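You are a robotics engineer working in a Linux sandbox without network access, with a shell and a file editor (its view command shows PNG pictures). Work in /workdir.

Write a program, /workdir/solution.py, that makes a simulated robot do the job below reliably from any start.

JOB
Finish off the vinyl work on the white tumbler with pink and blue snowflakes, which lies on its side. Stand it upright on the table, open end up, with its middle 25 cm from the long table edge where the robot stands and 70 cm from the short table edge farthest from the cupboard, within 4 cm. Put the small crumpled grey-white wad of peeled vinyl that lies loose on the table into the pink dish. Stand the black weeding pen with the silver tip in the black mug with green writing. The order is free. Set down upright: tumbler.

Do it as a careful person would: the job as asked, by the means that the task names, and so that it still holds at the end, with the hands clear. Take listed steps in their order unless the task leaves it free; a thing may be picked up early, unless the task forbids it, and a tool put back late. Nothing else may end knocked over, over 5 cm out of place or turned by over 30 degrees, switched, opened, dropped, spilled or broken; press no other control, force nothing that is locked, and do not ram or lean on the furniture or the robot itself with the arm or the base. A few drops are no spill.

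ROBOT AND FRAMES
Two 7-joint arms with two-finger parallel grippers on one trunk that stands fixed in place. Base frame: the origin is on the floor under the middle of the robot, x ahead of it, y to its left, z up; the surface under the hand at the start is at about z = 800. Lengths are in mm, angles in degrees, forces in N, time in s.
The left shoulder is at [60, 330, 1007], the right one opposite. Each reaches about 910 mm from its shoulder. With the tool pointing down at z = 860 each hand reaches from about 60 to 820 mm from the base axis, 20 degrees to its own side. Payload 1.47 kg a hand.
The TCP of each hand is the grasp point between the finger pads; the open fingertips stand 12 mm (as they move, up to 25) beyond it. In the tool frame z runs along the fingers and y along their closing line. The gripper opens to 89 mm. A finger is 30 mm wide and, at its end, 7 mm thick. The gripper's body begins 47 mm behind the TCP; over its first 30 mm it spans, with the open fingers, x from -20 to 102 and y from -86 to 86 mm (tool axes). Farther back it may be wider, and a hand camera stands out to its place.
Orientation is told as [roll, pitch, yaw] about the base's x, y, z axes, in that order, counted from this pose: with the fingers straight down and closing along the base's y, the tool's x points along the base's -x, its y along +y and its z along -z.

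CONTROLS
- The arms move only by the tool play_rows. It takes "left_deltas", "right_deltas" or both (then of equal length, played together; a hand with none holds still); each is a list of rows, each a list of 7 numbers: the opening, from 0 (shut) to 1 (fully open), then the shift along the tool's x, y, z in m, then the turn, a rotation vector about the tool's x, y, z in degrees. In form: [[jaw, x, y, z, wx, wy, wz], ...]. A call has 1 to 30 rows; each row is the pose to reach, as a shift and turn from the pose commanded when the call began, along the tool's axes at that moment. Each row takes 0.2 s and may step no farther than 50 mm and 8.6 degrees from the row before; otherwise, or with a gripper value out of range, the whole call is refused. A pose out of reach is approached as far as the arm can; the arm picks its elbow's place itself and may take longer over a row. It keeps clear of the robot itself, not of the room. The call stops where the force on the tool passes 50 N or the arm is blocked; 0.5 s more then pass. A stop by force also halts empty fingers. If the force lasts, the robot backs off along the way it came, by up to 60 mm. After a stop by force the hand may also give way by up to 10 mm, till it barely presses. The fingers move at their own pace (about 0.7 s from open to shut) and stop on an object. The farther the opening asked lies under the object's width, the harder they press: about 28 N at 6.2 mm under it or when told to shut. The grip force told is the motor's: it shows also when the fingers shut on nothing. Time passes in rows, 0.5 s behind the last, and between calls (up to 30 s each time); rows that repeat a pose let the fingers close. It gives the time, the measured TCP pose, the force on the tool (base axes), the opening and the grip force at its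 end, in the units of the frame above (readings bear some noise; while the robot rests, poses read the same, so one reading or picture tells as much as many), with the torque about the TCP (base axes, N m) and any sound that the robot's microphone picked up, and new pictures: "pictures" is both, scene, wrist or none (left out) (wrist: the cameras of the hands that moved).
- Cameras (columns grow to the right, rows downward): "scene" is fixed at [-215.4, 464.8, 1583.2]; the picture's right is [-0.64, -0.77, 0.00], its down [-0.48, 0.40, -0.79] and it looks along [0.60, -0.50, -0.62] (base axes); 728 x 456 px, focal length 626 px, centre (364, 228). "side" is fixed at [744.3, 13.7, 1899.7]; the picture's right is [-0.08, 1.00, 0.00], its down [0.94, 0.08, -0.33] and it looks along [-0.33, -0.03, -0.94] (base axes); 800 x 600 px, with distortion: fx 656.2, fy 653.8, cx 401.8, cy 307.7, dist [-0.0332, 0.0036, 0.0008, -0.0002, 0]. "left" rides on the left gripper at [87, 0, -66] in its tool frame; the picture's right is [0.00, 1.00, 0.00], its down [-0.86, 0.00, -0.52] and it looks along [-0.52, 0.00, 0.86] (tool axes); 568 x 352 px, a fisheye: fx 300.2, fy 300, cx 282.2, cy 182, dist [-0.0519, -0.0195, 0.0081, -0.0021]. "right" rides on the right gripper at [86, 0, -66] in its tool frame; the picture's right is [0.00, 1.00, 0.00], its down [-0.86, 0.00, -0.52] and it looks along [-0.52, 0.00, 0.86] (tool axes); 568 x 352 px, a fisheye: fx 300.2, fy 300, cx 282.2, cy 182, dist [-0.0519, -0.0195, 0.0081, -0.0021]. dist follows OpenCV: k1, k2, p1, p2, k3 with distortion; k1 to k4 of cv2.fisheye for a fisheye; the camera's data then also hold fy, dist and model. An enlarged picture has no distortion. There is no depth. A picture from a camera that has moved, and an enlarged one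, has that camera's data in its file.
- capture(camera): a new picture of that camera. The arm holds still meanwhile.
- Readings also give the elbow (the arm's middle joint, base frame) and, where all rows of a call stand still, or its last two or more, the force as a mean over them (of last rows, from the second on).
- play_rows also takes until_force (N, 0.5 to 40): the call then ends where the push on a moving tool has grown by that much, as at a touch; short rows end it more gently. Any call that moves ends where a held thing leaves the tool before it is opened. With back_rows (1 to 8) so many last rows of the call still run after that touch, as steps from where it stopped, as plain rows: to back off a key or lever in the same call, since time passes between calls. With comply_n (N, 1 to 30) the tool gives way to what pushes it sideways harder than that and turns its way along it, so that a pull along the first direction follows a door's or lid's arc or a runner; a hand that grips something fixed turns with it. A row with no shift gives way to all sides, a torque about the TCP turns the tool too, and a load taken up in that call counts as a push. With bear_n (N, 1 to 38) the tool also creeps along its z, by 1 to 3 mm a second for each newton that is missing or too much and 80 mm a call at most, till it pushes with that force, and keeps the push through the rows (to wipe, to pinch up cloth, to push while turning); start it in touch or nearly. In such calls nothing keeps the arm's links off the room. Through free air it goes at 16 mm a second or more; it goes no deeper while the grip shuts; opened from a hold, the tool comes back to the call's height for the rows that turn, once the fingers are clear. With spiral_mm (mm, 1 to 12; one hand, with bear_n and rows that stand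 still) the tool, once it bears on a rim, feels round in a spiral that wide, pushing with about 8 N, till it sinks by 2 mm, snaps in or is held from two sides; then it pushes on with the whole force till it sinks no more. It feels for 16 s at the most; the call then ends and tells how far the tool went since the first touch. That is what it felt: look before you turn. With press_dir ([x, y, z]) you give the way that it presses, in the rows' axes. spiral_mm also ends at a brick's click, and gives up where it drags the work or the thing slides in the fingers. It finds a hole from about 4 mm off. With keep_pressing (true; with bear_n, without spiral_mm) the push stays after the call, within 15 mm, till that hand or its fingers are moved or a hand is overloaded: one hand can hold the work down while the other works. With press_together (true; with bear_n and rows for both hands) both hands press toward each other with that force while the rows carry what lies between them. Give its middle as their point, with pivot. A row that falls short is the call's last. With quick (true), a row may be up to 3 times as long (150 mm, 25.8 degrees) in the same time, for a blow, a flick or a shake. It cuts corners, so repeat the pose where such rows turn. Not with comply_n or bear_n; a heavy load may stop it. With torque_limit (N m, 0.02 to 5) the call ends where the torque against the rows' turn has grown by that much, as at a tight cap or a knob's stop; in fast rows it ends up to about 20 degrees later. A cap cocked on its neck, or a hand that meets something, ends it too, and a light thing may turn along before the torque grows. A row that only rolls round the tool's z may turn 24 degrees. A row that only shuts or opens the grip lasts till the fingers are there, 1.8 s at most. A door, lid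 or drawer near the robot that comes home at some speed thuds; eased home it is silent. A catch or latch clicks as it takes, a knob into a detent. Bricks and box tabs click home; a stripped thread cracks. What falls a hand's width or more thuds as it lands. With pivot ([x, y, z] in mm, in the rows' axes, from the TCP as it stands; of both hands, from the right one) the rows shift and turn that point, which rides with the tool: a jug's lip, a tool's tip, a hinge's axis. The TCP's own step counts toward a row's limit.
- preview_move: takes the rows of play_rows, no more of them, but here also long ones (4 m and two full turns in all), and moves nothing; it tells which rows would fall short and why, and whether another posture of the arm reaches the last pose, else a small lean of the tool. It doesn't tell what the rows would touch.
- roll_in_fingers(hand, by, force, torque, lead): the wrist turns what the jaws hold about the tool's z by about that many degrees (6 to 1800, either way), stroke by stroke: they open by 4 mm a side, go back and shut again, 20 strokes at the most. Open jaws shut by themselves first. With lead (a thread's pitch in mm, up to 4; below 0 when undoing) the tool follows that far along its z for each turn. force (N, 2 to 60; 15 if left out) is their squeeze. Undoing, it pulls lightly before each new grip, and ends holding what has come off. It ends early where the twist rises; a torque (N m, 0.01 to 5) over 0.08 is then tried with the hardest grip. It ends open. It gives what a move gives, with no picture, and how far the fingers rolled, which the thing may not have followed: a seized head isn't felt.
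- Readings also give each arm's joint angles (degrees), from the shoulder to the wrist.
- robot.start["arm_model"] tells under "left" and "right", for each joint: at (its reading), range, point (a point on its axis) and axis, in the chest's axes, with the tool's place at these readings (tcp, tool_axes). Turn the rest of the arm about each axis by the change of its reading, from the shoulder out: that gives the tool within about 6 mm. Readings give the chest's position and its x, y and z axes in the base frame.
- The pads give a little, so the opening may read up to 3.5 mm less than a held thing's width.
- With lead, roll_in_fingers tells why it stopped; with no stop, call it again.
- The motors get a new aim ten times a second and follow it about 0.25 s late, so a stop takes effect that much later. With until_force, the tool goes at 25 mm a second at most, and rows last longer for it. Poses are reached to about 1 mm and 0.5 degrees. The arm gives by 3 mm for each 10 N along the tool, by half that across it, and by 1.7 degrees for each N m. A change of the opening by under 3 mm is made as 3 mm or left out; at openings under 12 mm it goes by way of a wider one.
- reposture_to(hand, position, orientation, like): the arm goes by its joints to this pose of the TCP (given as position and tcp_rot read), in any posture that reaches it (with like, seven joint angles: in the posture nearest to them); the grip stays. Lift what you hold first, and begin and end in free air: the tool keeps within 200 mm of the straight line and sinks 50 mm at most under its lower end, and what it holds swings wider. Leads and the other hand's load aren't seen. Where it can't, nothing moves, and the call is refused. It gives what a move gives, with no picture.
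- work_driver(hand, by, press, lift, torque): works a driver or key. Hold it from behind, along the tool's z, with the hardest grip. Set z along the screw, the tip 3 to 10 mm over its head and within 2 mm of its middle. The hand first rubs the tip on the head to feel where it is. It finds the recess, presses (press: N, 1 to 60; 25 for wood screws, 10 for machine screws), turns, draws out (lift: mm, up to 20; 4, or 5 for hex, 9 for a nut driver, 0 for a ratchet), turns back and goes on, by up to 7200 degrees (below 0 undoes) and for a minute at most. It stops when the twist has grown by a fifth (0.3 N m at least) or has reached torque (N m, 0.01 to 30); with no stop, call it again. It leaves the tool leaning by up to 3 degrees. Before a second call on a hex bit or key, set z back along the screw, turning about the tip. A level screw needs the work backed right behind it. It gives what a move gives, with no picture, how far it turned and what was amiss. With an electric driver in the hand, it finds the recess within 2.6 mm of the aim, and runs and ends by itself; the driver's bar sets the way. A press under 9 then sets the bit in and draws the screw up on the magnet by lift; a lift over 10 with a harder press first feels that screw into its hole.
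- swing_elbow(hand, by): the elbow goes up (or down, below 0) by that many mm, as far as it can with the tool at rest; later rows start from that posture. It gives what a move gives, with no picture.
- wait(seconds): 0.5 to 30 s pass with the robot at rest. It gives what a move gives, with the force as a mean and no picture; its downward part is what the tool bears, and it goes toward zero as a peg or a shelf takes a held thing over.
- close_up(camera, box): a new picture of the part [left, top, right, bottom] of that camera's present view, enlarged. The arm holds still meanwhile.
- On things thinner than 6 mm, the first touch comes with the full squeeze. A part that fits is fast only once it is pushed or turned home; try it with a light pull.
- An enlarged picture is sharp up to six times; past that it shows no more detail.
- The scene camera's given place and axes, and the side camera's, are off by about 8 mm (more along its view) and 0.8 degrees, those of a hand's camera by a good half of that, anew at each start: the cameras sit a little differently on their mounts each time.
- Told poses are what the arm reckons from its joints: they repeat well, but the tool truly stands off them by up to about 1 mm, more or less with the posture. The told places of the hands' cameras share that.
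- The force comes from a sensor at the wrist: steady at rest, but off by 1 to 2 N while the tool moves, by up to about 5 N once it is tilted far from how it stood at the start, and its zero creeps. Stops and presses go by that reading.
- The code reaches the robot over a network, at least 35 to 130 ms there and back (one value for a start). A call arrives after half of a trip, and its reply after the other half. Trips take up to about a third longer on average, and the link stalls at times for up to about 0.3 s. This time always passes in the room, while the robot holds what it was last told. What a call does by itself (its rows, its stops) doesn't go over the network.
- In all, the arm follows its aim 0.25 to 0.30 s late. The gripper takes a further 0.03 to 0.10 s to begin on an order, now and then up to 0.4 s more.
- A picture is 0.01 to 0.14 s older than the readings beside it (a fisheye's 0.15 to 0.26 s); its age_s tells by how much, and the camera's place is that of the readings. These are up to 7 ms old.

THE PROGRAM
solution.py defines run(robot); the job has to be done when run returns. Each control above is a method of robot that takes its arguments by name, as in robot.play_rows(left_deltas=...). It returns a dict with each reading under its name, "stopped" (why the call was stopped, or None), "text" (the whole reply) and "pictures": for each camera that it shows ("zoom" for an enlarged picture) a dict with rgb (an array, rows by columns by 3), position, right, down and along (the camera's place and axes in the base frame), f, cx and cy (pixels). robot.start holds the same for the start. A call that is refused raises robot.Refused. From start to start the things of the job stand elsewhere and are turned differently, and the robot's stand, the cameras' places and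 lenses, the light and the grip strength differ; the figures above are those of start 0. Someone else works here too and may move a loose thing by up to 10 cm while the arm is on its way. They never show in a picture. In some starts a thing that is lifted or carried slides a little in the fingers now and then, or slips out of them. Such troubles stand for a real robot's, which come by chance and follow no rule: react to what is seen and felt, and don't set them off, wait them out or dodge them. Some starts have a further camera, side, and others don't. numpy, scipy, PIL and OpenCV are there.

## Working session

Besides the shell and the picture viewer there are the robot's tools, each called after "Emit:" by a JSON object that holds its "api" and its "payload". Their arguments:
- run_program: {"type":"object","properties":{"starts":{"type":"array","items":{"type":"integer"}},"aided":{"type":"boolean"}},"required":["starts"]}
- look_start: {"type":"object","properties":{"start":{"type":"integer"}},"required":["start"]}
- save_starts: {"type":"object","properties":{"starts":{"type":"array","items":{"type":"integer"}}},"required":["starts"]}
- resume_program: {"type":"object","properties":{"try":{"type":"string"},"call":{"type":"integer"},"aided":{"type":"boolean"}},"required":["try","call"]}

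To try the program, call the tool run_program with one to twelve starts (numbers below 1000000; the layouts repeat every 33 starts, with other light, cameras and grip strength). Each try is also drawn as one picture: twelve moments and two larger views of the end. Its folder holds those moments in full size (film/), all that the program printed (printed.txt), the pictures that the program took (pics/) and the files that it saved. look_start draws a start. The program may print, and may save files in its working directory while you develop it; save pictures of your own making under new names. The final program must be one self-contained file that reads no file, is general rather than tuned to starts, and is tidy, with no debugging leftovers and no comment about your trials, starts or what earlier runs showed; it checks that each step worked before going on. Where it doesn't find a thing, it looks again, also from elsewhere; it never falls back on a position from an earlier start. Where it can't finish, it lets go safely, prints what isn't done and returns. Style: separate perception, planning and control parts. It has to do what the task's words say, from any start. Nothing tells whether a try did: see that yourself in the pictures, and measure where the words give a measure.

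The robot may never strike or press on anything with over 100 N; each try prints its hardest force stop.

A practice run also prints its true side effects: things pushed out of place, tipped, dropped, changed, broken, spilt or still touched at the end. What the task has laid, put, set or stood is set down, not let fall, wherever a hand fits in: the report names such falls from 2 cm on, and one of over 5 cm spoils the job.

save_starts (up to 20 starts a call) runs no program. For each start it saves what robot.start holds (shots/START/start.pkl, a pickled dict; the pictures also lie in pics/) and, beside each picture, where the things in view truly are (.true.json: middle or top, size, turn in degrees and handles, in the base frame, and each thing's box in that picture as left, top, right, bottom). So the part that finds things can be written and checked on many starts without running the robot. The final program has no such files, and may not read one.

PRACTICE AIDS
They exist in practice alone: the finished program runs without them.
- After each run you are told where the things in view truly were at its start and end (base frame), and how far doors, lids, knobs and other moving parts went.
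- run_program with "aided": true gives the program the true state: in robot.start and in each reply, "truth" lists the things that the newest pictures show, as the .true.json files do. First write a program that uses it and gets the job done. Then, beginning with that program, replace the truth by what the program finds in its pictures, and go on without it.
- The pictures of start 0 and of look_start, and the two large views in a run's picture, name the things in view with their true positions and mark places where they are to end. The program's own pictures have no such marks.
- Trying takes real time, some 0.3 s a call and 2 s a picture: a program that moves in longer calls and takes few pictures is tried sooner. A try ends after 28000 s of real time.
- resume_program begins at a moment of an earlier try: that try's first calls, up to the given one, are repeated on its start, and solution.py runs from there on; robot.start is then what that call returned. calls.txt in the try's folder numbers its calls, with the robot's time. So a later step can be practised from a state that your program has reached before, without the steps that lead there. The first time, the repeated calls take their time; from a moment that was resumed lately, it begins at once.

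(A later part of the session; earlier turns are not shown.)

```bash
cd /workdir; cat src/50_observe.py src/51_job.py
```

```text
# ---------------------------------------------------------------------------
# The job: looking
# ---------------------------------------------------------------------------

FINDERS = {"tumbler": find_lying_tumbler, "dish": find_dish, "mug": find_mug,
           "pen": find_pen, "wad": find_wad}

# To look at a thing: the camera's distance, how far around it to enlarge, the tool's tilts.
FROM_ABOVE, ASLANT = (31, 15, 0, 45), (0, 62, -5)
CLOSE_LOOKS = {"tumbler": (330.0, 145.0, FROM_ABOVE), "dish": (300.0, 80.0, FROM_ABOVE),
               "mug": (320.0, 105.0, ASLANT), "pen": (280.0, 90.0, FROM_ABOVE),
               "wad": (280.0, 47.0, FROM_ABOVE)}

# Places of the left camera (x, y, height over the table, yaw, tilt); the right one mirrors them.
SWEEPS = (((420, 240, 400, -90, 0), (490, 200, 410, 0, 0), (500, 220, 450, 0, 31),
           (700, 190, 420, 0, 31), (640, 520, 400, 15, 31), (330, 760, 400, 45, 31)),
          ((400, 180, 380, -30, 31), (600, 200, 380, -20, 10), (620, 380, 400, 0, 31),
           (450, 450, 380, 20, 10), (400, 800, 430, 50, 40)))


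class Observer:
    """Moves the cameras and keeps the scene up to date."""

    def __init__(self, hands, pilot, planner, scene):
        self.hands, self.pilot, self.planner, self.scene = hands, pilot, planner, scene
        self.cameras = {side: Camera(side) for side in SIDES}
        self.sweeps = itertools.cycle(SWEEPS)
        self.table = Grid(REACH_LOW, REACH_HIGH, 2.0)

    def view(self, side, picture=None):
        picture = picture or self.hands.picture(side)
        return View(picture, self.cameras[side], self.hands.pose(side), self.hands.width(side))

    def view_from(self, side, pose):
        if not self.pilot.send(side, pose):
            return None
        if self.hands.width(side) < FULL_OPENING - 5.0:
            self.hands.grip(side, FULL_OPENING)
        return self.view(side)

    def zoom(self, wide, point, reach):
        half = min(reach / wide.pixel_size(point), wide.height / 2)
        middle = np.clip(wide.pixels(point), half, np.subtract([wide.width, wide.height], half))
        box = [int(value) for value in (*(middle - half), *(middle + half))]
        return self.view(wide.camera.side, self.hands.enlarged(wide.camera.side, box))

    def views_of(self, target, distance, reach, looks):
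        """Wide and enlarged views of a target, each pair from another place."""
        options = [(cost + 0.03 * self.hands.pose(side).distance_to(pose), side, pose)
                   for cost, side, pose in self.planner.viewpoints(target, distance, looks)]
        tried = []
        for _, side, pose in sorted(options, key=lambda option: option[0]):
            if len(tried) < 4 and all(hand != side or pose.angle_to(other) > 18.0
                                      for hand, other in tried):
                tried.append((side, pose))
                wide = self.view_from(side, pose)
                if wide:
                    yield wide, self.zoom(wide, target, reach)

    def look_down(self, target, distance, reach, tilts=FROM_ABOVE, turn=0):
        def looks(outward):
            return [(0.1 * abs(swing - turn) + 3.0 * rank, outward + swing, tilt)
                    for swing in (0, -40, 40, -80, 80) for rank, tilt in enumerate(tilts)]
        for views in self.views_of(target, distance, reach, looks):
            return views
        raise Setback("no camera can be brought over the place")

    def slanted_views(self, target, reach, toward, leeway, is_hidden=lambda eye: False):
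        """Enlarged views of a target from cameras that stand off toward about this bearing."""
        distance = CLOSE_LOOKS["wad"][0]

        def looks(outward):
            for (flip, tilt), swing in itertools.product(((0, -10), (180, 72)),
                                                         np.linspace(-leeway, leeway, 5)):
                yaw = toward + flip + swing
                eye = aimed(tool_axes(yaw, tilt), target, distance).to_base(CAMERA_PLACE)
                cost = 0.1 * abs(swing) + 0.05 * abs(wrap(yaw - outward)) + 50.0 * is_hidden(eye)
                yield cost, yaw, tilt
        return (close for _, close in self.views_of(target, distance, reach, looks))

    def sweep(self):
        """Views of the whole table, from other places than the last time."""
        views, stops = [self.view(side) for side in SIDES], next(self.sweeps)
        for side, sign in zip(SIDES, (1.0, -1.0)):
            for x, y, height, yaw, tilt in stops:
                axes = tool_axes(sign * yaw, tilt)
                place = np.array([x, sign * y, self.scene.table_z + height])
                views.append(self.view_from(side, Pose(place - axes @ CAMERA_PLACE, axes)))
        return [view for view in views if view]

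    def survey(self):
        """Learns the cameras' mounts, the table and roughly where things are."""
        scene, views = self.scene, []
        for _ in SWEEPS:
            views += self.sweep()
            for _ in range(2):
                scene.table_z = calibrate(views, self.cameras, scene.table_z)
            scene.long_edge, scene.short_edge = find_edges(views, scene.table_z)
            for name, finder in FINDERS.items():
                setattr(scene, name, finder(views, self.table, scene))
            if scene.short_edge and len(scene.things()) == len(FINDERS):
                break
        if scene.mug and scene.pen:  # a pen beside the mug passes for its handle till it is known
            scene.mug.handle = find_handle(views, scene.mug.centre, scene)
        scene.clutter = Clutter(views, scene)

    def examine(self, name, guess):
        """Looks for a thing at and around a guess; gives the close view that fixed its place."""
        distance, reach, tilts = CLOSE_LOOKS[name]
        turns = [0, 80, -80]
        for _ in range(5):
            target = guess.centre + (MUG_HEIGHT / 2 * UP if name == "mug" else 0.0)
            try:
                wide, close = self.look_down(target, distance, reach, tilts, turns[0])
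            except Setback:
                break
            near = Grid.around(target, 1.3 * reach, reach / 90.0)
            found = FINDERS[name]([close], near, self.scene)
            if found and level_distance(found.centre, target) < 0.3 * reach:
                setattr(self.scene, name, found)
                return close if name != "wad" or self.lies_on_table(found, close) else None
            around = Grid.around(target, 260.0, 1.5)
            found = found or FINDERS[name]([wide], around, self.scene)
            if name == "tumbler" and not found and self.sees_tumbler_standing(wide, around):
                return close
            if not found or level_distance(found.centre, target) < 0.3 * reach:
                turns.pop(0)
            guess = found or guess
            setattr(self.scene, name, guess)
            if not turns:
                break
        return None

    def lies_on_table(self, wad, first):
        """Whether a look from another side bears out that it is no raised look-alike."""
        scene, offset = self.scene, wad.centre - first.position
        leeway = 180 if np.hypot(*offset[:2]) < 0.1 * abs(offset[2]) else 90
        highest = 1.0 if scene.clutter.surrounds(wad.centre) else 15.0
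        for close in self.slanted_views(wad.centre, 47.0, bearing(offset), leeway, scene.hides_wad):
            found = find_wad([close], Grid.around(wad.centre, 40.0, 0.5), scene, expected=True)
            if found:
                return (level_distance(found.centre, wad.centre) < 20.0
                        and parallax_rise(first, wad.centre, close, found.centre) < highest)
        return False

    def locate(self, name):
        """Fixes a thing's place: where it was last seen or else anywhere on the table."""
        scene, guess = self.scene, getattr(self.scene, name)
        close = guess and self.examine(name, guess)
        for _ in SWEEPS:
            overview = [] if close else self.sweep()
            while not close and len(scene.look_alikes) < 3:
                guess = FINDERS[name](overview, self.table, scene)
                if guess is None:
                    break
                close = self.examine(name, guess)
                scene.look_alikes.append(guess)
            scene.look_alikes = []
        if not close:
            raise Setback(f"the {name} was not found")
        return close

    def sees_tumbler_standing(self, view, grid):
        """Follows up a hint in a view by a look from straight above."""
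        hint = find_standing_tumbler([view], grid, self.scene)
        if hint is None:
            return False
        self.scene.tumbler = hint
        top, _ = self.look_down(hint.at(hint.length), 250.0, 70.0)
        found = find_standing_tumbler([top], Grid.around(hint.foot, 100.0, 2.0), self.scene)
        self.scene.tumbler = found or hint
        return found is not None

    def tell_ends_apart(self):
        """Makes the lying tumbler's closed end its foot."""
        for tumbler in (self.scene.tumbler, self.scene.tumbler.reversed()):
            def looks(_, inward=bearing(tumbler.axis)):
                return [(abs(tilt - best) + 0.5 * abs(swing), inward + flip + swing, tilt)
                        for flip, best, tilts in ((0, 75, (85, 75, 68)), (180, -12, (-15, -8)))
                        for tilt in tilts for swing in (0, -20, 20, -35, 35)]
            for _, close in itertools.islice(self.views_of(tumbler.foot, 300.0, 60.0, looks), 2):
                is_open = foot_is_open(close, tumbler)
                if is_open is not None:
                    tumbler = tumbler.reversed() if is_open else tumbler
                    bottom = tumbler.at(TUMBLER_WRAP - TUMBLER_LENGTH)
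                    self.scene.tumbler = Rod(bottom, tumbler.axis, TUMBLER_LENGTH, TUMBLER_RADIUS)
                    return
        raise Setback("the tumbler's open end can't be told from its bottom")

    def look_into_dish(self):
        """Gives the grey wads that lie in the dish."""
        pink, grey = dish_contents(self.locate("dish"), self.scene.dish)
        self.scene.dish.scraps = pink + grey
        return grey

    def look_round_mug(self):
        """Fixes the mug's place; where its handle was not seen, looks from above where it isn't."""
        self.locate("mug")
        mug = self.scene.mug
        if len(mug.handle) > 1:
            _, top = self.look_down(mug.centre + MUG_HEIGHT * UP, 270.0, 90.0)
            centre, _ = fit_rim([top], mug.centre)
            mug.handle = mug.narrowed(find_handle([top], centre, self.scene))

    def sees_wad_under_rim(self):
        """Looks under the dish's rim from one side after the other."""
        scene = self.scene
        nearest = bearing(scene.wad.centre - scene.dish.centre) if scene.wad else 180.0
        for outward in nearest + np.array([0.0, 90.0, -90.0, 180.0]):
            spot = scene.dish.centre + DISH_RADIUS * heading(outward)
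            close = next(self.slanted_views(spot, 60.0, outward, 40), None)
            found = close and find_wad_under_rim(close, scene)
            if found:
                scene.wad = found
                return True
        return False

    def prepare(self, name):
        """Finds a thing and the place where it is to go; gives the close view of the thing."""
        if name == "wad":
            self.look_into_dish()
        elif name == "pen":
            self.look_round_mug()
        elif self.scene.short_edge is None:
            raise Setback("the table's edges were not found")
        close = self.locate(name)
        if name == "wad":
            self.scene.wad.flap = find_flap(close, self.scene.wad, self.scene)
        elif name == "tumbler" and not self.scene.tumbler.stands:
            self.tell_ends_apart()
        return close

    def confirm(self, name, before, view):
        """Makes sure that a thing is still under the hand; gives a small shift of its place."""
        thing = getattr(self.scene, name)
        if name == "tumbler":
            if (shows_print(view, thing) if thing.stands
                    else tumbler_is_unmoved(before, view, thing)):
                return np.zeros(3)
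        elif name == "wad":
            near = Grid.around(thing.centre, 32.0, 0.5)
            found = find_wad([view], near, self.scene, expected=True)
            if found and level_distance(found.centre, thing.centre) < 12.0:
                return (found.centre - thing.centre) * [1, 1, 0]
        else:
            shift = pen_side_shift(view, thing)
            if shift is not None:
                return shift
        raise Setback(f"the {name} is no longer where it was")

    def dish_has_moved(self, view):
        dish = self.scene.dish
        found = find_dish([view], Grid.around(dish.centre, 180.0, 1.5), self.scene)
        if found is None:
            raise Setback("the dish is no longer where it was")
        if level_distance(found.centre, dish.centre) < 6.0:
            return False
        self.scene.dish = dish.moved_to(found.centre)
        return True

    def mug_is_unmoved(self, view):
        centre, sharpness = fit_rim([view], self.scene.mug.centre)
        return sharpness > 0.33 and level_distance(centre, self.scene.mug.centre) < 7.0

    def is_in_place(self, name):
        """Looks whether a thing is where the job wants it."""
        scene = self.scene
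        if name == "wad":
            return bool(self.look_into_dish())
        if name == "pen":
            for _ in range(2):
                _, top = self.look_down(scene.mug.centre + MUG_HEIGHT * UP, 270.0, 70.0)
                if self.mug_is_unmoved(top):
                    return pen_is_in_mug(top, scene.mug)
                self.locate("mug")
            return False
        goal = scene.tumbler_goal()
        top, _ = self.look_down(goal + TUMBLER_LENGTH * UP, 250.0, 70.0)
        found = find_standing_tumbler([top], Grid.around(goal, 100.0, 2.0), scene)
        scene.tumbler = found or scene.tumbler
        return found is not None and level_distance(found.foot, goal) < GOAL_TOLERANCE - 10.0


# ---------------------------------------------------------------------------
# The job: doing
# ---------------------------------------------------------------------------

STEPS = {"wad": "put the wad of vinyl into the pink dish",
         "pen": "stand the weeding pen in the black mug",
         "tumbler": "stand the tumbler upright at its place"}
HELD_WIDTHS = {"wad": (5.0, 27.0), "pen": (9.5, 18.0), "tumbler": (68.0, 79.0)}


class Transfer:
    """One try to take a thing and set it down at its place."""

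    def __init__(self, job, name):
        self.hands, self.pilot, self.planner = job.hands, job.pilot, job.planner
        self.observer, self.scene, self.name = job.observer, job.scene, name
        self.side = self.grasp = self.gripped_view = None
        self.trail = []

    @property
    def pose(self):
        return self.hands.pose(self.side)

    @property
    def thing(self):
        return self.grasp.held.in_base(self.pose)

    def view(self):
        return self.observer.view(self.side)

    def state(self):
        return dict(name=self.name, side=self.side, grasp=self.grasp, start=self.pose,
                    joints=self.hands.joints(self.side))

    def pinches(self):
        """Whether anything at all is between the shut fingers."""
        if self.hands.opening[self.side] > 0.0:
            return False
        if self.hands.squeeze(self.side) < 15.0:
            self.hands.grip(self.side, 0.0)
        return self.hands.width(self.side) > 2.0

    def holds(self):
        low, high = HELD_WIDTHS[self.name]
        return self.pinches() and low < self.hands.width(self.side) < high

    def passed(self, path):
        """The part of a path up to where the hand is."""
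        pose = self.pose
        return path[:1 + np.argmin([pose.distance_to(each) + pose.angle_to(each) for each in path])]

    def run(self):
        before = self.observer.prepare(self.name)
        self.side, self.grasp = self.planner.pick(self.name)
        if self.grasp is None:
            raise Setback(f"no hand can take the {self.name} where it is")
        self.planner.failed.append((self.side, self.grasp.pose))
        self.hands.opening[self.side] = self.grasp.opening
        if not self.pilot.send(self.side, self.grasp.hover):
            raise Setback(f"the hand did not get to the {self.name}")
        try:
            self.take(before)
            self.planner.failed.pop()
            self.carry(self.grasp.lift(self.pose))
            {"wad": self.put_wad, "pen": self.put_pen, "tumbler": self.put_tumbler}[self.name]()
        except Exception:
            self.let_go()
            raise

    def take(self, before):
        hands, side, grasp = self.hands, self.side, self.grasp
        hands.grip(side, grasp.opening)
        over = self.view()
        grasp.pose = grasp.pose.shifted(self.observer.confirm(self.name, before, over))
        hands.move(side, grasp.hover)
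        if self.name == "tumbler":
            if (hands.move(side, grasp.pose, 8.0, until_force=6.0)
                    or not tumbler_is_unmoved(over, self.view(), self.scene.tumbler)):
                raise Setback("the tumbler did not come between the fingers")
        else:
            height = hands.lower_to_touch(side, grasp.pose, 2.0, margin=5.0, beyond=9.0, step=0.6)
            if height is None or height > 4.5:
                raise Setback(f"the fingers did not get down beside the {self.name}")
            hands.move(side, self.pose.shifted(1.6 * UP))
        try:
            self.close_fingers()
        except Setback:
            hands.opening[side] = grasp.opening
            raise
        self.trail = [self.pose]
        if self.name == "tumbler":
            grasp.held = self.scene.tumbler.in_tool(self.pose).centred()
            self.gripped_view = self.view()

    def close_fingers(self):
        """A wad that pushes the fingers up would squirt out: it is taken crosswise instead."""
        hands, side, scene = self.hands, self.side, self.scene
        unloaded = hands.upward_force(side)
        stopped = hands.feel_for(side, self.grasp.width)
        if self.name == "wad":
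            rolls = stopped or hands.upward_force(side) > unloaded + 1.5
            if rolls and scene.wad_rolls_at is None:
                scene.wad_rolls_at = bearing(self.pose.axes[:, 0])
                raise Setback("the wad began to roll between the fingers")
            scene.wad_rolls_at = None
        if stopped or hands.clamp(side) or not self.holds():
            raise Setback(f"the fingers did not close on the {self.name}")

    def carry(self, path):
        """Follows a path with the thing; tells whether the hand got to its end."""
        stopped = self.hands.play(self.side, path)
        self.trail += self.passed(path)
        self.check_hold()
        if stopped and "held thing" not in stopped:
            raise Setback(f"the way with the {self.name} was blocked")
        return not stopped

    def check_hold(self):
        if not self.holds():
            raise Setback(f"the {self.name} slipped out of the fingers")

    def carry_to_place(self):
        """Carries the thing to over its place; gives the set-down from there."""
        for _ in range(5):
            _, put, path = self.planner.put(**self.state())
            if put is None:
                break
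            self.planner.failed.append((self.side, put.pose))
            if self.hands.can_play(self.side, path + densely(put.hover, [put.pose] + put.retreat)):
                arrived = self.carry(path)
                self.planner.failed.pop()
                if arrived:
                    return put
        raise Setback(f"there is no way to the place of the {self.name}")

    def touch_down(self, put, force, beyond, highest):
        """Lowers the thing till it is borne."""
        height = self.hands.lower_to_touch(self.side, put.pose, force, 14.0, beyond, step=1.0)
        self.check_hold()
        if height is None and not beyond and self.hands.is_at(self.side, put.pose):
            height = 0.0
        if height is None or height > highest:
            raise Setback(f"the {self.name} did not come down at its place")

    def fold_overhang(self):
        """Rubs the tumbler round on the table till it sinks no more.

        The vinyl that stands over its bottom would else prop it up, or spring at the release.
        """
        for _ in range(3):
            middle = self.pose.shifted(0.5 * UP)
            circles = [middle.shifted(3.5 * heading(angle)) for angle in range(0, 720, 60)]
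            self.hands.play(self.side, circles + [middle], until_force=15.0)
            height = self.hands.lower_to_touch(self.side, middle, 4.0, 0.0, 15.0, step=1.0)
            self.check_hold()
            if height is not None and height > -3.5:
                return
        raise Setback("the tumbler did not come to rest on the table")

    def release(self, put):
        """Lets the thing go and takes the hand away."""
        if put.nestle is not None:
            self.hands.move(self.side, self.pose.shifted(put.nestle), 1.5, until_force=5.0)
        if self.grasp.interim:
            setattr(self.scene, self.name, self.thing)
        else:
            self.scene.put_in_place(self.name, self.thing)
        self.hands.ease_open(self.side, put.opening)
        offset = self.pose.p - put.pose.p
        away = [pose.shifted(offset) for pose in put.retreat]
        self.hands.play(self.side, densely(self.pose, away, 15.0))

    def put_wad(self):
        put = self.carry_to_place()
        if self.observer.dish_has_moved(self.view()):
            put = self.carry_to_place()
        self.touch_down(put, force=3.0, beyond=0.0, highest=16.0)
        self.release(put)

    def put_pen(self):
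        if not self.grasp.interim:
            error = pen_end_error(self.view(), self.thing)
            if error is not None and abs(error) > 12.0:
                raise Setback("the pen has shifted in the fingers")
        put = self.carry_to_place()
        self.touch_down(put, force=3.0, beyond=7.0, highest=45.0)
        self.release(put)

    def put_tumbler(self):
        put, gripped = self.carry_to_place(), self.grasp.held
        for _ in range(3):
            held = tumbler_in_hand(self.gripped_view, self.view(), gripped)
            if (np.linalg.norm(held.foot - self.grasp.held.foot) < 6.0
                    and held.axis @ self.grasp.held.axis > np.cos(np.radians(1.2))):
                break
            self.grasp.held = held
            put = self.carry_to_place()
        self.touch_down(put, force=4.0, beyond=13.0, highest=45.0)
        self.fold_overhang()
        self.release(put)

    def lay_back(self):
        """Feels its way back with the thing to where it lay."""
        rest = self.trail[0]
        for rise in (0.0, 40.0):
            way = [pose.shifted(rise * UP) for pose in self.passed(self.trail)[::-1]
                   if pose.distance_to(rest) > 45.0]
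            stopped = self.hands.play(self.side, way, until_force=12.0)
            if not self.pinches():
                return
            if not stopped:
                break
        self.hands.lower_to_touch(self.side, rest, 3.0, margin=14.0, beyond=5.0, step=1.0)
        self.hands.ease_open(self.side, self.grasp.opening)

    def let_go(self):
        """Frees the fingers without dropping anything, and takes the hand away."""
        hands, side, grasp = self.hands, self.side, self.grasp
        if self.trail:
            if self.pinches():
                self.lay_back()
            lying = self.thing.lying_on(self.scene.table_z)
            setattr(self.scene, self.name, Wad(lying.centre) if self.name == "wad" else lying)
        if hands.opening[side] > 0.0 and self.pose.distance_to(grasp.pose) <= grasp.standoff + 15.0:
            hands.grip(side, hands.opening[side])
            hands.move(side, grasp.hover, 15.0)
        else:
            hands.move(side, self.pose.shifted(130.0 * UP), 15.0)


def succeeds(step, *arguments):
    """Runs a step; whatever goes wrong in it is told and ends that step alone."""
    try:
        step(*arguments)
    except Exception as trouble:
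        print(f"{type(trouble).__name__}: {trouble}")
        return False
    return True


class Job:
    """Tries each step till a look shows that it is done."""

    ROUNDS, TRIES, NUDGES = 3, 4, 2

    def __init__(self, robot):
        self.scene = Scene()
        self.hands = Hands(robot)
        self.planner = Planner(robot.start, self.scene)
        self.pilot = Pilot(self.hands, self.planner)
        self.observer = Observer(self.hands, self.pilot, self.planner, self.scene)
        self.handled, self.done, self.doubted = set(), set(), set()
        self.nudges = 0

    def check(self, name):
        self.doubted.discard(name)
        self.done.discard(name)
        if self.observer.is_in_place(name):
            self.scene.put_in_place(name, getattr(self.scene, name))
            self.done.add(name)

    def free_wad(self):
        """Slides the dish a little way off a wad that has rolled under its rim."""
        hands = self.hands
        if self.nudges == self.NUDGES or not self.observer.sees_wad_under_rim():
            return
        side, poses = self.planner.nudge()
        if poses is None:
            raise Setback("the dish can't be slid off the wad")
        hover, start, end = poses
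        if not self.pilot.send(side, hover):
            raise Setback("the hand did not get to the dish")
        hands.grip(side, 0.0)
        if not hands.move(side, start, 8.0, until_force=3.0):
            self.nudges += 1
            hands.move(side, end, 2.0, until_force=6.0)
            hands.move(side, start, 10.0)
        hands.move(side, hover, 15.0)
        hands.grip(side, FULL_OPENING)

    def attempt(self, name):
        transfer = Transfer(self, name)
        smooth = succeeds(transfer.run)
        if transfer.trail:
            self.handled.add(name)
            if not smooth:
                self.doubted |= self.done
        if name in self.handled:
            succeeds(self.check, name)
        if (name == "wad" and name not in self.done and self.scene.dish and not transfer.trail
                and (transfer.grasp is None or self.scene.wad_is_under_rim())):
            succeeds(self.free_wad)

    def work(self):
        self.observer.survey()
        for _ in range(self.ROUNDS):
            for name, _ in itertools.product(STEPS, range(self.TRIES)):
                if name not in self.done:
                    self.attempt(name)
            for name in sorted(self.doubted):
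                succeeds(self.check, name)

    def finish(self):
        for side in SIDES:
            succeeds(self.pilot.rest, side)
        for name in STEPS:
            print(f"{'Done' if name in self.done else 'NOT done'}: {STEPS[name]}")


def run(robot):
    job = Job(robot)
    succeeds(job.work)
    job.finish()
```

```bash
cd /workdir; cat src/00_head.py src/10_things.py
```

```text
"""Finish the vinyl work: wad into the dish, pen into the mug, tumbler upright.

Parts: geometry helpers, perception (pictures to things), planning (things to
hand poses), control (hand poses to robot calls) and the job that ties them.
Lengths are in mm and angles in degrees, in the robot's base frame.
"""
import itertools
from dataclasses import dataclass, field

import cv2
import numpy as np
from scipy import ndimage
from scipy.optimize import least_squares
from scipy.spatial.transform import Rotation

SIDES = ("left", "right")
UP = np.array([0.0, 0.0, 1.0])

# The job.
FROM_LONG_EDGE = 250.0
FROM_SHORT_EDGE = 700.0
GOAL_TOLERANCE = 40.0

# The things.
NOMINAL_TABLE_Z = 800.0
TUMBLER_RADIUS, TUMBLER_LENGTH = 37.0, 205.0
TUMBLER_WRAP = 213.0  # with the vinyl that stands over its bottom
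DISH_RADIUS, DISH_HEIGHT, DISH_FLOOR_RADIUS, DISH_FLOOR = 54.0, 30.0, 33.0, 4.0
MUG_RADIUS, MUG_HEIGHT, MUG_FLOOR, MUG_HANDLE_REACH = 43.5, 89.0, 12.0, 77.0
PEN_RADIUS, PEN_LENGTH, PEN_CONE = 6.0, 137.0, 24.0
WAD_RADIUS, WAD_HEIGHT = 8.5, 12.0

# The part of the room that is mapped, and the part in which the things are looked for.
SURVEY_LOW, SURVEY_HIGH = (100.0, -800.0), (980.0, 1150.0)
REACH_LOW, REACH_HIGH = (130.0, -700.0), (860.0, 700.0)
LEFT_SHOULDER, DOWNWARD_REACH = (60.0, 330.0), 750.0

# The hand.
FULL_OPENING = 88.8
TOOL_DOWN = np.diag([-1.0, 1.0, -1.0])
CAMERA_PLACE = np.array([87.0, 0.0, -66.0])
CAMERA_TILT = 31.0


# ---------------------------------------------------------------------------
# Geometry
# ---------------------------------------------------------------------------

def other_side(side):
    return "right" if side == "left" else "left"


def unit(vector):
    vector = np.asarray(vector, float)
    return vector / np.linalg.norm(vector)


def heading(angle):
    """Level unit vector (or vectors) at the given angle from the base's x."""
    angle = np.radians(angle)
    return np.stack([np.cos(angle), np.sin(angle), np.zeros_like(angle)], -1)


def bearing(vector):
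    return float(np.degrees(np.arctan2(vector[1], vector[0])))


def wrap(angle):
    return (angle + 180.0) % 360.0 - 180.0


def level_distance(a, b):
    return float(np.hypot(a[0] - b[0], a[1] - b[1]))


def level_distances(points, centre):
    return np.hypot(points[..., 0] - centre[0], points[..., 1] - centre[1])


def at_height(point, z):
    return np.array([point[0], point[1], z], float)


def in_reach(points):
    x, y = LEFT_SHOULDER
    return np.hypot(points[..., 0] - x, np.abs(points[..., 1]) - y) < DOWNWARD_REACH


def turn_about(axis, angle):
    return cv2.Rodrigues(np.asarray(axis, float) * np.radians(angle))[0]


def turn_between(first, second):
    """Rotation vector (degrees, base axes) that takes one frame to the other."""
    return Rotation.from_matrix(second @ first.T).as_rotvec(degrees=True)


def tool_axes(yaw, tilt=0.0):
    """Fingers down with the camera toward `yaw`, then tipped toward the camera."""
    return turn_about(UP, yaw + 180.0) @ turn_about([0, 1, 0], tilt) @ TOOL_DOWN


@dataclass
class Pose:
    """Place and axes (as columns) of a tool."""
    p: np.ndarray
    axes: np.ndarray

    def shifted(self, shift):
        return Pose(self.p + shift, self.axes)

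    def backed(self, distance):
        return self.shifted(-distance * self.axes[:, 2])

    def to_base(self, points):
        return self.p + np.asarray(points) @ self.axes.T

    def to_tool(self, points):
        return (np.asarray(points) - self.p) @ self.axes

    def distance_to(self, other):
        return float(np.linalg.norm(other.p - self.p))

    def angle_to(self, other):
        return float(np.linalg.norm(turn_between(self.axes, other.axes)))

    def steps_to(self, other, length, angle):
        """Poses along the straight way to `other`, no farther apart than given."""
        shift, turn = other.p - self.p, turn_between(self.axes, other.axes)
        count = max(1, int(np.ceil(max(np.linalg.norm(shift) / length,
                                       np.linalg.norm(turn) / angle))))
        return [Pose(self.p + shift * k / count, turn_about(turn, k / count) @ self.axes)
                for k in range(1, count + 1)]


def read_pose(readings, side):
    turn = Rotation.from_euler("xyz", readings[f"{side}_tcp_rot"], degrees=True)
    return Pose(np.array(readings[f"{side}_position"], float), turn.as_matrix() @ TOOL_DOWN)


# ---------------------------------------------------------------------------
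# What is known of the table and the things on it
# ---------------------------------------------------------------------------

def hoops(centres, axis, radius):
    """Points on circles of a radius around each of the centres."""
    across = unit(np.cross(axis, [0.1, 0.7, 0.7] if abs(axis[0]) > 0.5 else [1.0, 0.0, 0.0]))
    ring = heading(np.arange(0.0, 360.0, 20.0))[:, :2] @ [across, np.cross(axis, across)]
    return (np.reshape(centres, (-1, 1, 3)) + radius * ring).reshape(-1, 3)


@dataclass
class Rod:
    """The tumbler or the pen: `axis` runs from the end that is to stand."""
    foot: np.ndarray
    axis: np.ndarray
    length: float
    radius: float

    def at(self, distance):
        return self.foot + np.multiply.outer(distance, self.axis)

    @property
    def centre(self):
        return self.at(self.length / 2)

    @property
    def lowest(self):
        ends = self.at(np.array([0.0, self.length]))
        return ends[:, 2].min() - self.radius * np.hypot(*self.axis[:2])

    @property
    def stands(self):
        return abs(self.axis[2]) > 0.7

    def reversed(self):
        return Rod(self.at(self.length), -self.axis, self.length, self.radius)

    def lying_on(self, table_z):
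        """Where it would lie if it fell straight down."""
        axis = heading(bearing(self.axis))
        centre = at_height(self.centre, table_z + self.radius)
        return Rod(centre - self.length / 2 * axis, axis, self.length, self.radius)

    def centred(self):
        """In a tool's frame: as the closing fingers line it up between them."""
        return Rod(self.foot * [1, 0, 1], unit(self.axis * [1, 0, 1]), self.length, self.radius)

    def in_tool(self, pose):
        return Rod(pose.to_tool(self.foot), self.axis @ pose.axes, self.length, self.radius)

    def in_base(self, pose):
        return Rod(pose.to_base(self.foot), pose.axes @ self.axis, self.length, self.radius)

    def spheres(self):
        count = int(self.length / self.radius) + 1
        centres = self.at(np.linspace(self.radius, self.length - self.radius, count))
        return np.c_[centres, np.full(count, self.radius)]

    def outlines(self):
        margin = 4.0 + 0.35 * self.radius
        ends = self.at(np.array([-margin, self.length + margin]))
        return [hoops(ends, self.axis, self.radius + 4.0)]

    def distance(self, points):
        along = (points - self.foot) @ self.axis
        beside = np.linalg.norm(points - self.at(along), axis=-1) - self.radius
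        beyond = np.abs(along - self.length / 2) - self.length / 2
        return np.where((beside < 0) | (beyond < 0), np.maximum(beside, beyond),
                        np.hypot(beside, beyond))


def wall_distance(points, centre, low, high):
    """Distance to a round wall that runs from `low` to `high` (radius, height)."""
    offset = points - centre
    section = np.stack([np.hypot(offset[..., 0], offset[..., 1]), offset[..., 2]], -1) - low
    span = np.subtract(high, low)
    share = np.clip(section @ span / (span @ span), 0.0, 1.0)
    return np.linalg.norm(section - share[..., None] * span, axis=-1)


@dataclass
class Wad:
    """`flap` is the bearing of the pink flap that sticks out at its foot, if it was seen."""
    centre: np.ndarray
    flap: float = None

    def outlines(self):
        return [hoops(self.centre, UP, WAD_RADIUS + 3.0)]

    def distance(self, points):
        return np.linalg.norm(points - self.centre, axis=-1) - WAD_RADIUS


@dataclass
class Dish:
    """`centre` lies on the table; `scraps` are the wads that lie in the dish."""
    centre: np.ndarray
    scraps: list = field(default_factory=list)

    def moved_to(self, centre):
        return Dish(centre, [Wad(scrap.centre + centre - self.centre) for scrap in self.scraps])

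    def outlines(self):
        return [np.vstack([hoops(self.centre, UP, DISH_FLOOR_RADIUS + 4.0),
                           hoops(self.centre + DISH_HEIGHT * UP, UP, DISH_RADIUS + 4.0)])]

    def distance(self, points):
        wall = wall_distance(points, self.centre, (DISH_FLOOR_RADIUS, 1.0),
                             (DISH_RADIUS - 1.0, DISH_HEIGHT - 1.0)) - 1.0
        return np.min([wall] + [scrap.distance(points) for scrap in self.scraps], axis=0)


@dataclass
class Mug:
    """`centre` lies on the table; `handle` holds the bearings at which the handle may be."""
    centre: np.ndarray
    handle: np.ndarray

    def narrowed(self, bearings):
        """The handle's bearings that another look bears out; all, where it bears out none."""
        shared = np.intersect1d(self.handle, bearings)
        return shared if len(shared) else self.handle

    def outlines(self):
        parts = [hoops([self.centre, self.centre + MUG_HEIGHT * UP], UP, MUG_RADIUS + 4.0)]
        if len(self.handle) == 1:
            bow = [self.centre + reach * heading(self.handle[0]) + height * UP
                   for reach in (MUG_RADIUS, MUG_HANDLE_REACH - 8.0) for height in (15.0, 80.0)]
            parts.append(hoops(bow, UP, 11.0))
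        return parts

    def distance(self, points):
        radius = MUG_RADIUS - 2.0
        wall = wall_distance(points, self.centre, (radius, 0.0), (radius, MUG_HEIGHT - 2.0)) - 2.0
        ways = heading(self.handle)
        nearest = ways[np.argmax((points - self.centre) @ ways.T, axis=-1)]
        foot = self.centre + (MUG_HANDLE_REACH - 16.0) * nearest
        return np.minimum(wall, wall_distance(points, foot, (0.0, 0.0), (0.0, 66.0)) - 16.0)


@dataclass
class Scene:
    """All that is known; a thing that has not been found is None."""
    table_z: float = NOMINAL_TABLE_Z
    long_edge: tuple = None
    short_edge: tuple = None
    clutter: object = None
    tumbler: Rod = None
    pen: Rod = None
    wad: Wad = None
    dish: Dish = None
    mug: Mug = None
    look_alikes: list = field(default_factory=list)
    wad_rolls_at: float = None  # the yaw of a pinch under which the wad began to roll

    def inside_table(self, points):
        """Distance from the nearer of the known edges (inward normal, offset)."""
        depths = [points @ edge[0] - edge[1] for edge in (self.long_edge, self.short_edge) if edge]
        return np.min(depths + [np.full(np.shape(points)[:-1], 1e3)], axis=0)

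    def tumbler_goal(self):
        normals = np.array([self.long_edge[0][:2], self.short_edge[0][:2]])
        offsets = [self.long_edge[1] + FROM_LONG_EDGE, self.short_edge[1] + FROM_SHORT_EDGE]
        return at_height(np.linalg.solve(normals, offsets), self.table_z)

    def wad_is_under_rim(self):
        return (self.wad is not None and self.dish is not None
                and level_distance(self.wad.centre, self.dish.centre) < DISH_RADIUS + 12.0)

    def hides_wad(self, eye):
        """Whether another thing stands between the wad and an eye."""
        sight = self.wad.centre + np.outer(np.arange(10.0, 150.0, 5.0), unit(eye - self.wad.centre))
        return any(thing.distance(sight).min() < WAD_RADIUS for thing in self.things(without="wad"))

    def put_in_place(self, name, thing):
        """Notes the room that a thing takes up once it is where the job wants it."""
        if name == "wad":
            self.wad = None
        elif name == "pen":
            self.pen = Rod(self.mug.centre, UP, MUG_FLOOR + PEN_LENGTH, MUG_RADIUS + 20.0)
        else:
            self.tumbler = Rod(at_height(thing.foot, self.table_z), UP, thing.length, thing.radius)

    def things(self, without=None):
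        names = ("tumbler", "pen", "wad", "dish", "mug")
        return [getattr(self, name) for name in names
                if name != without and getattr(self, name) is not None]
```

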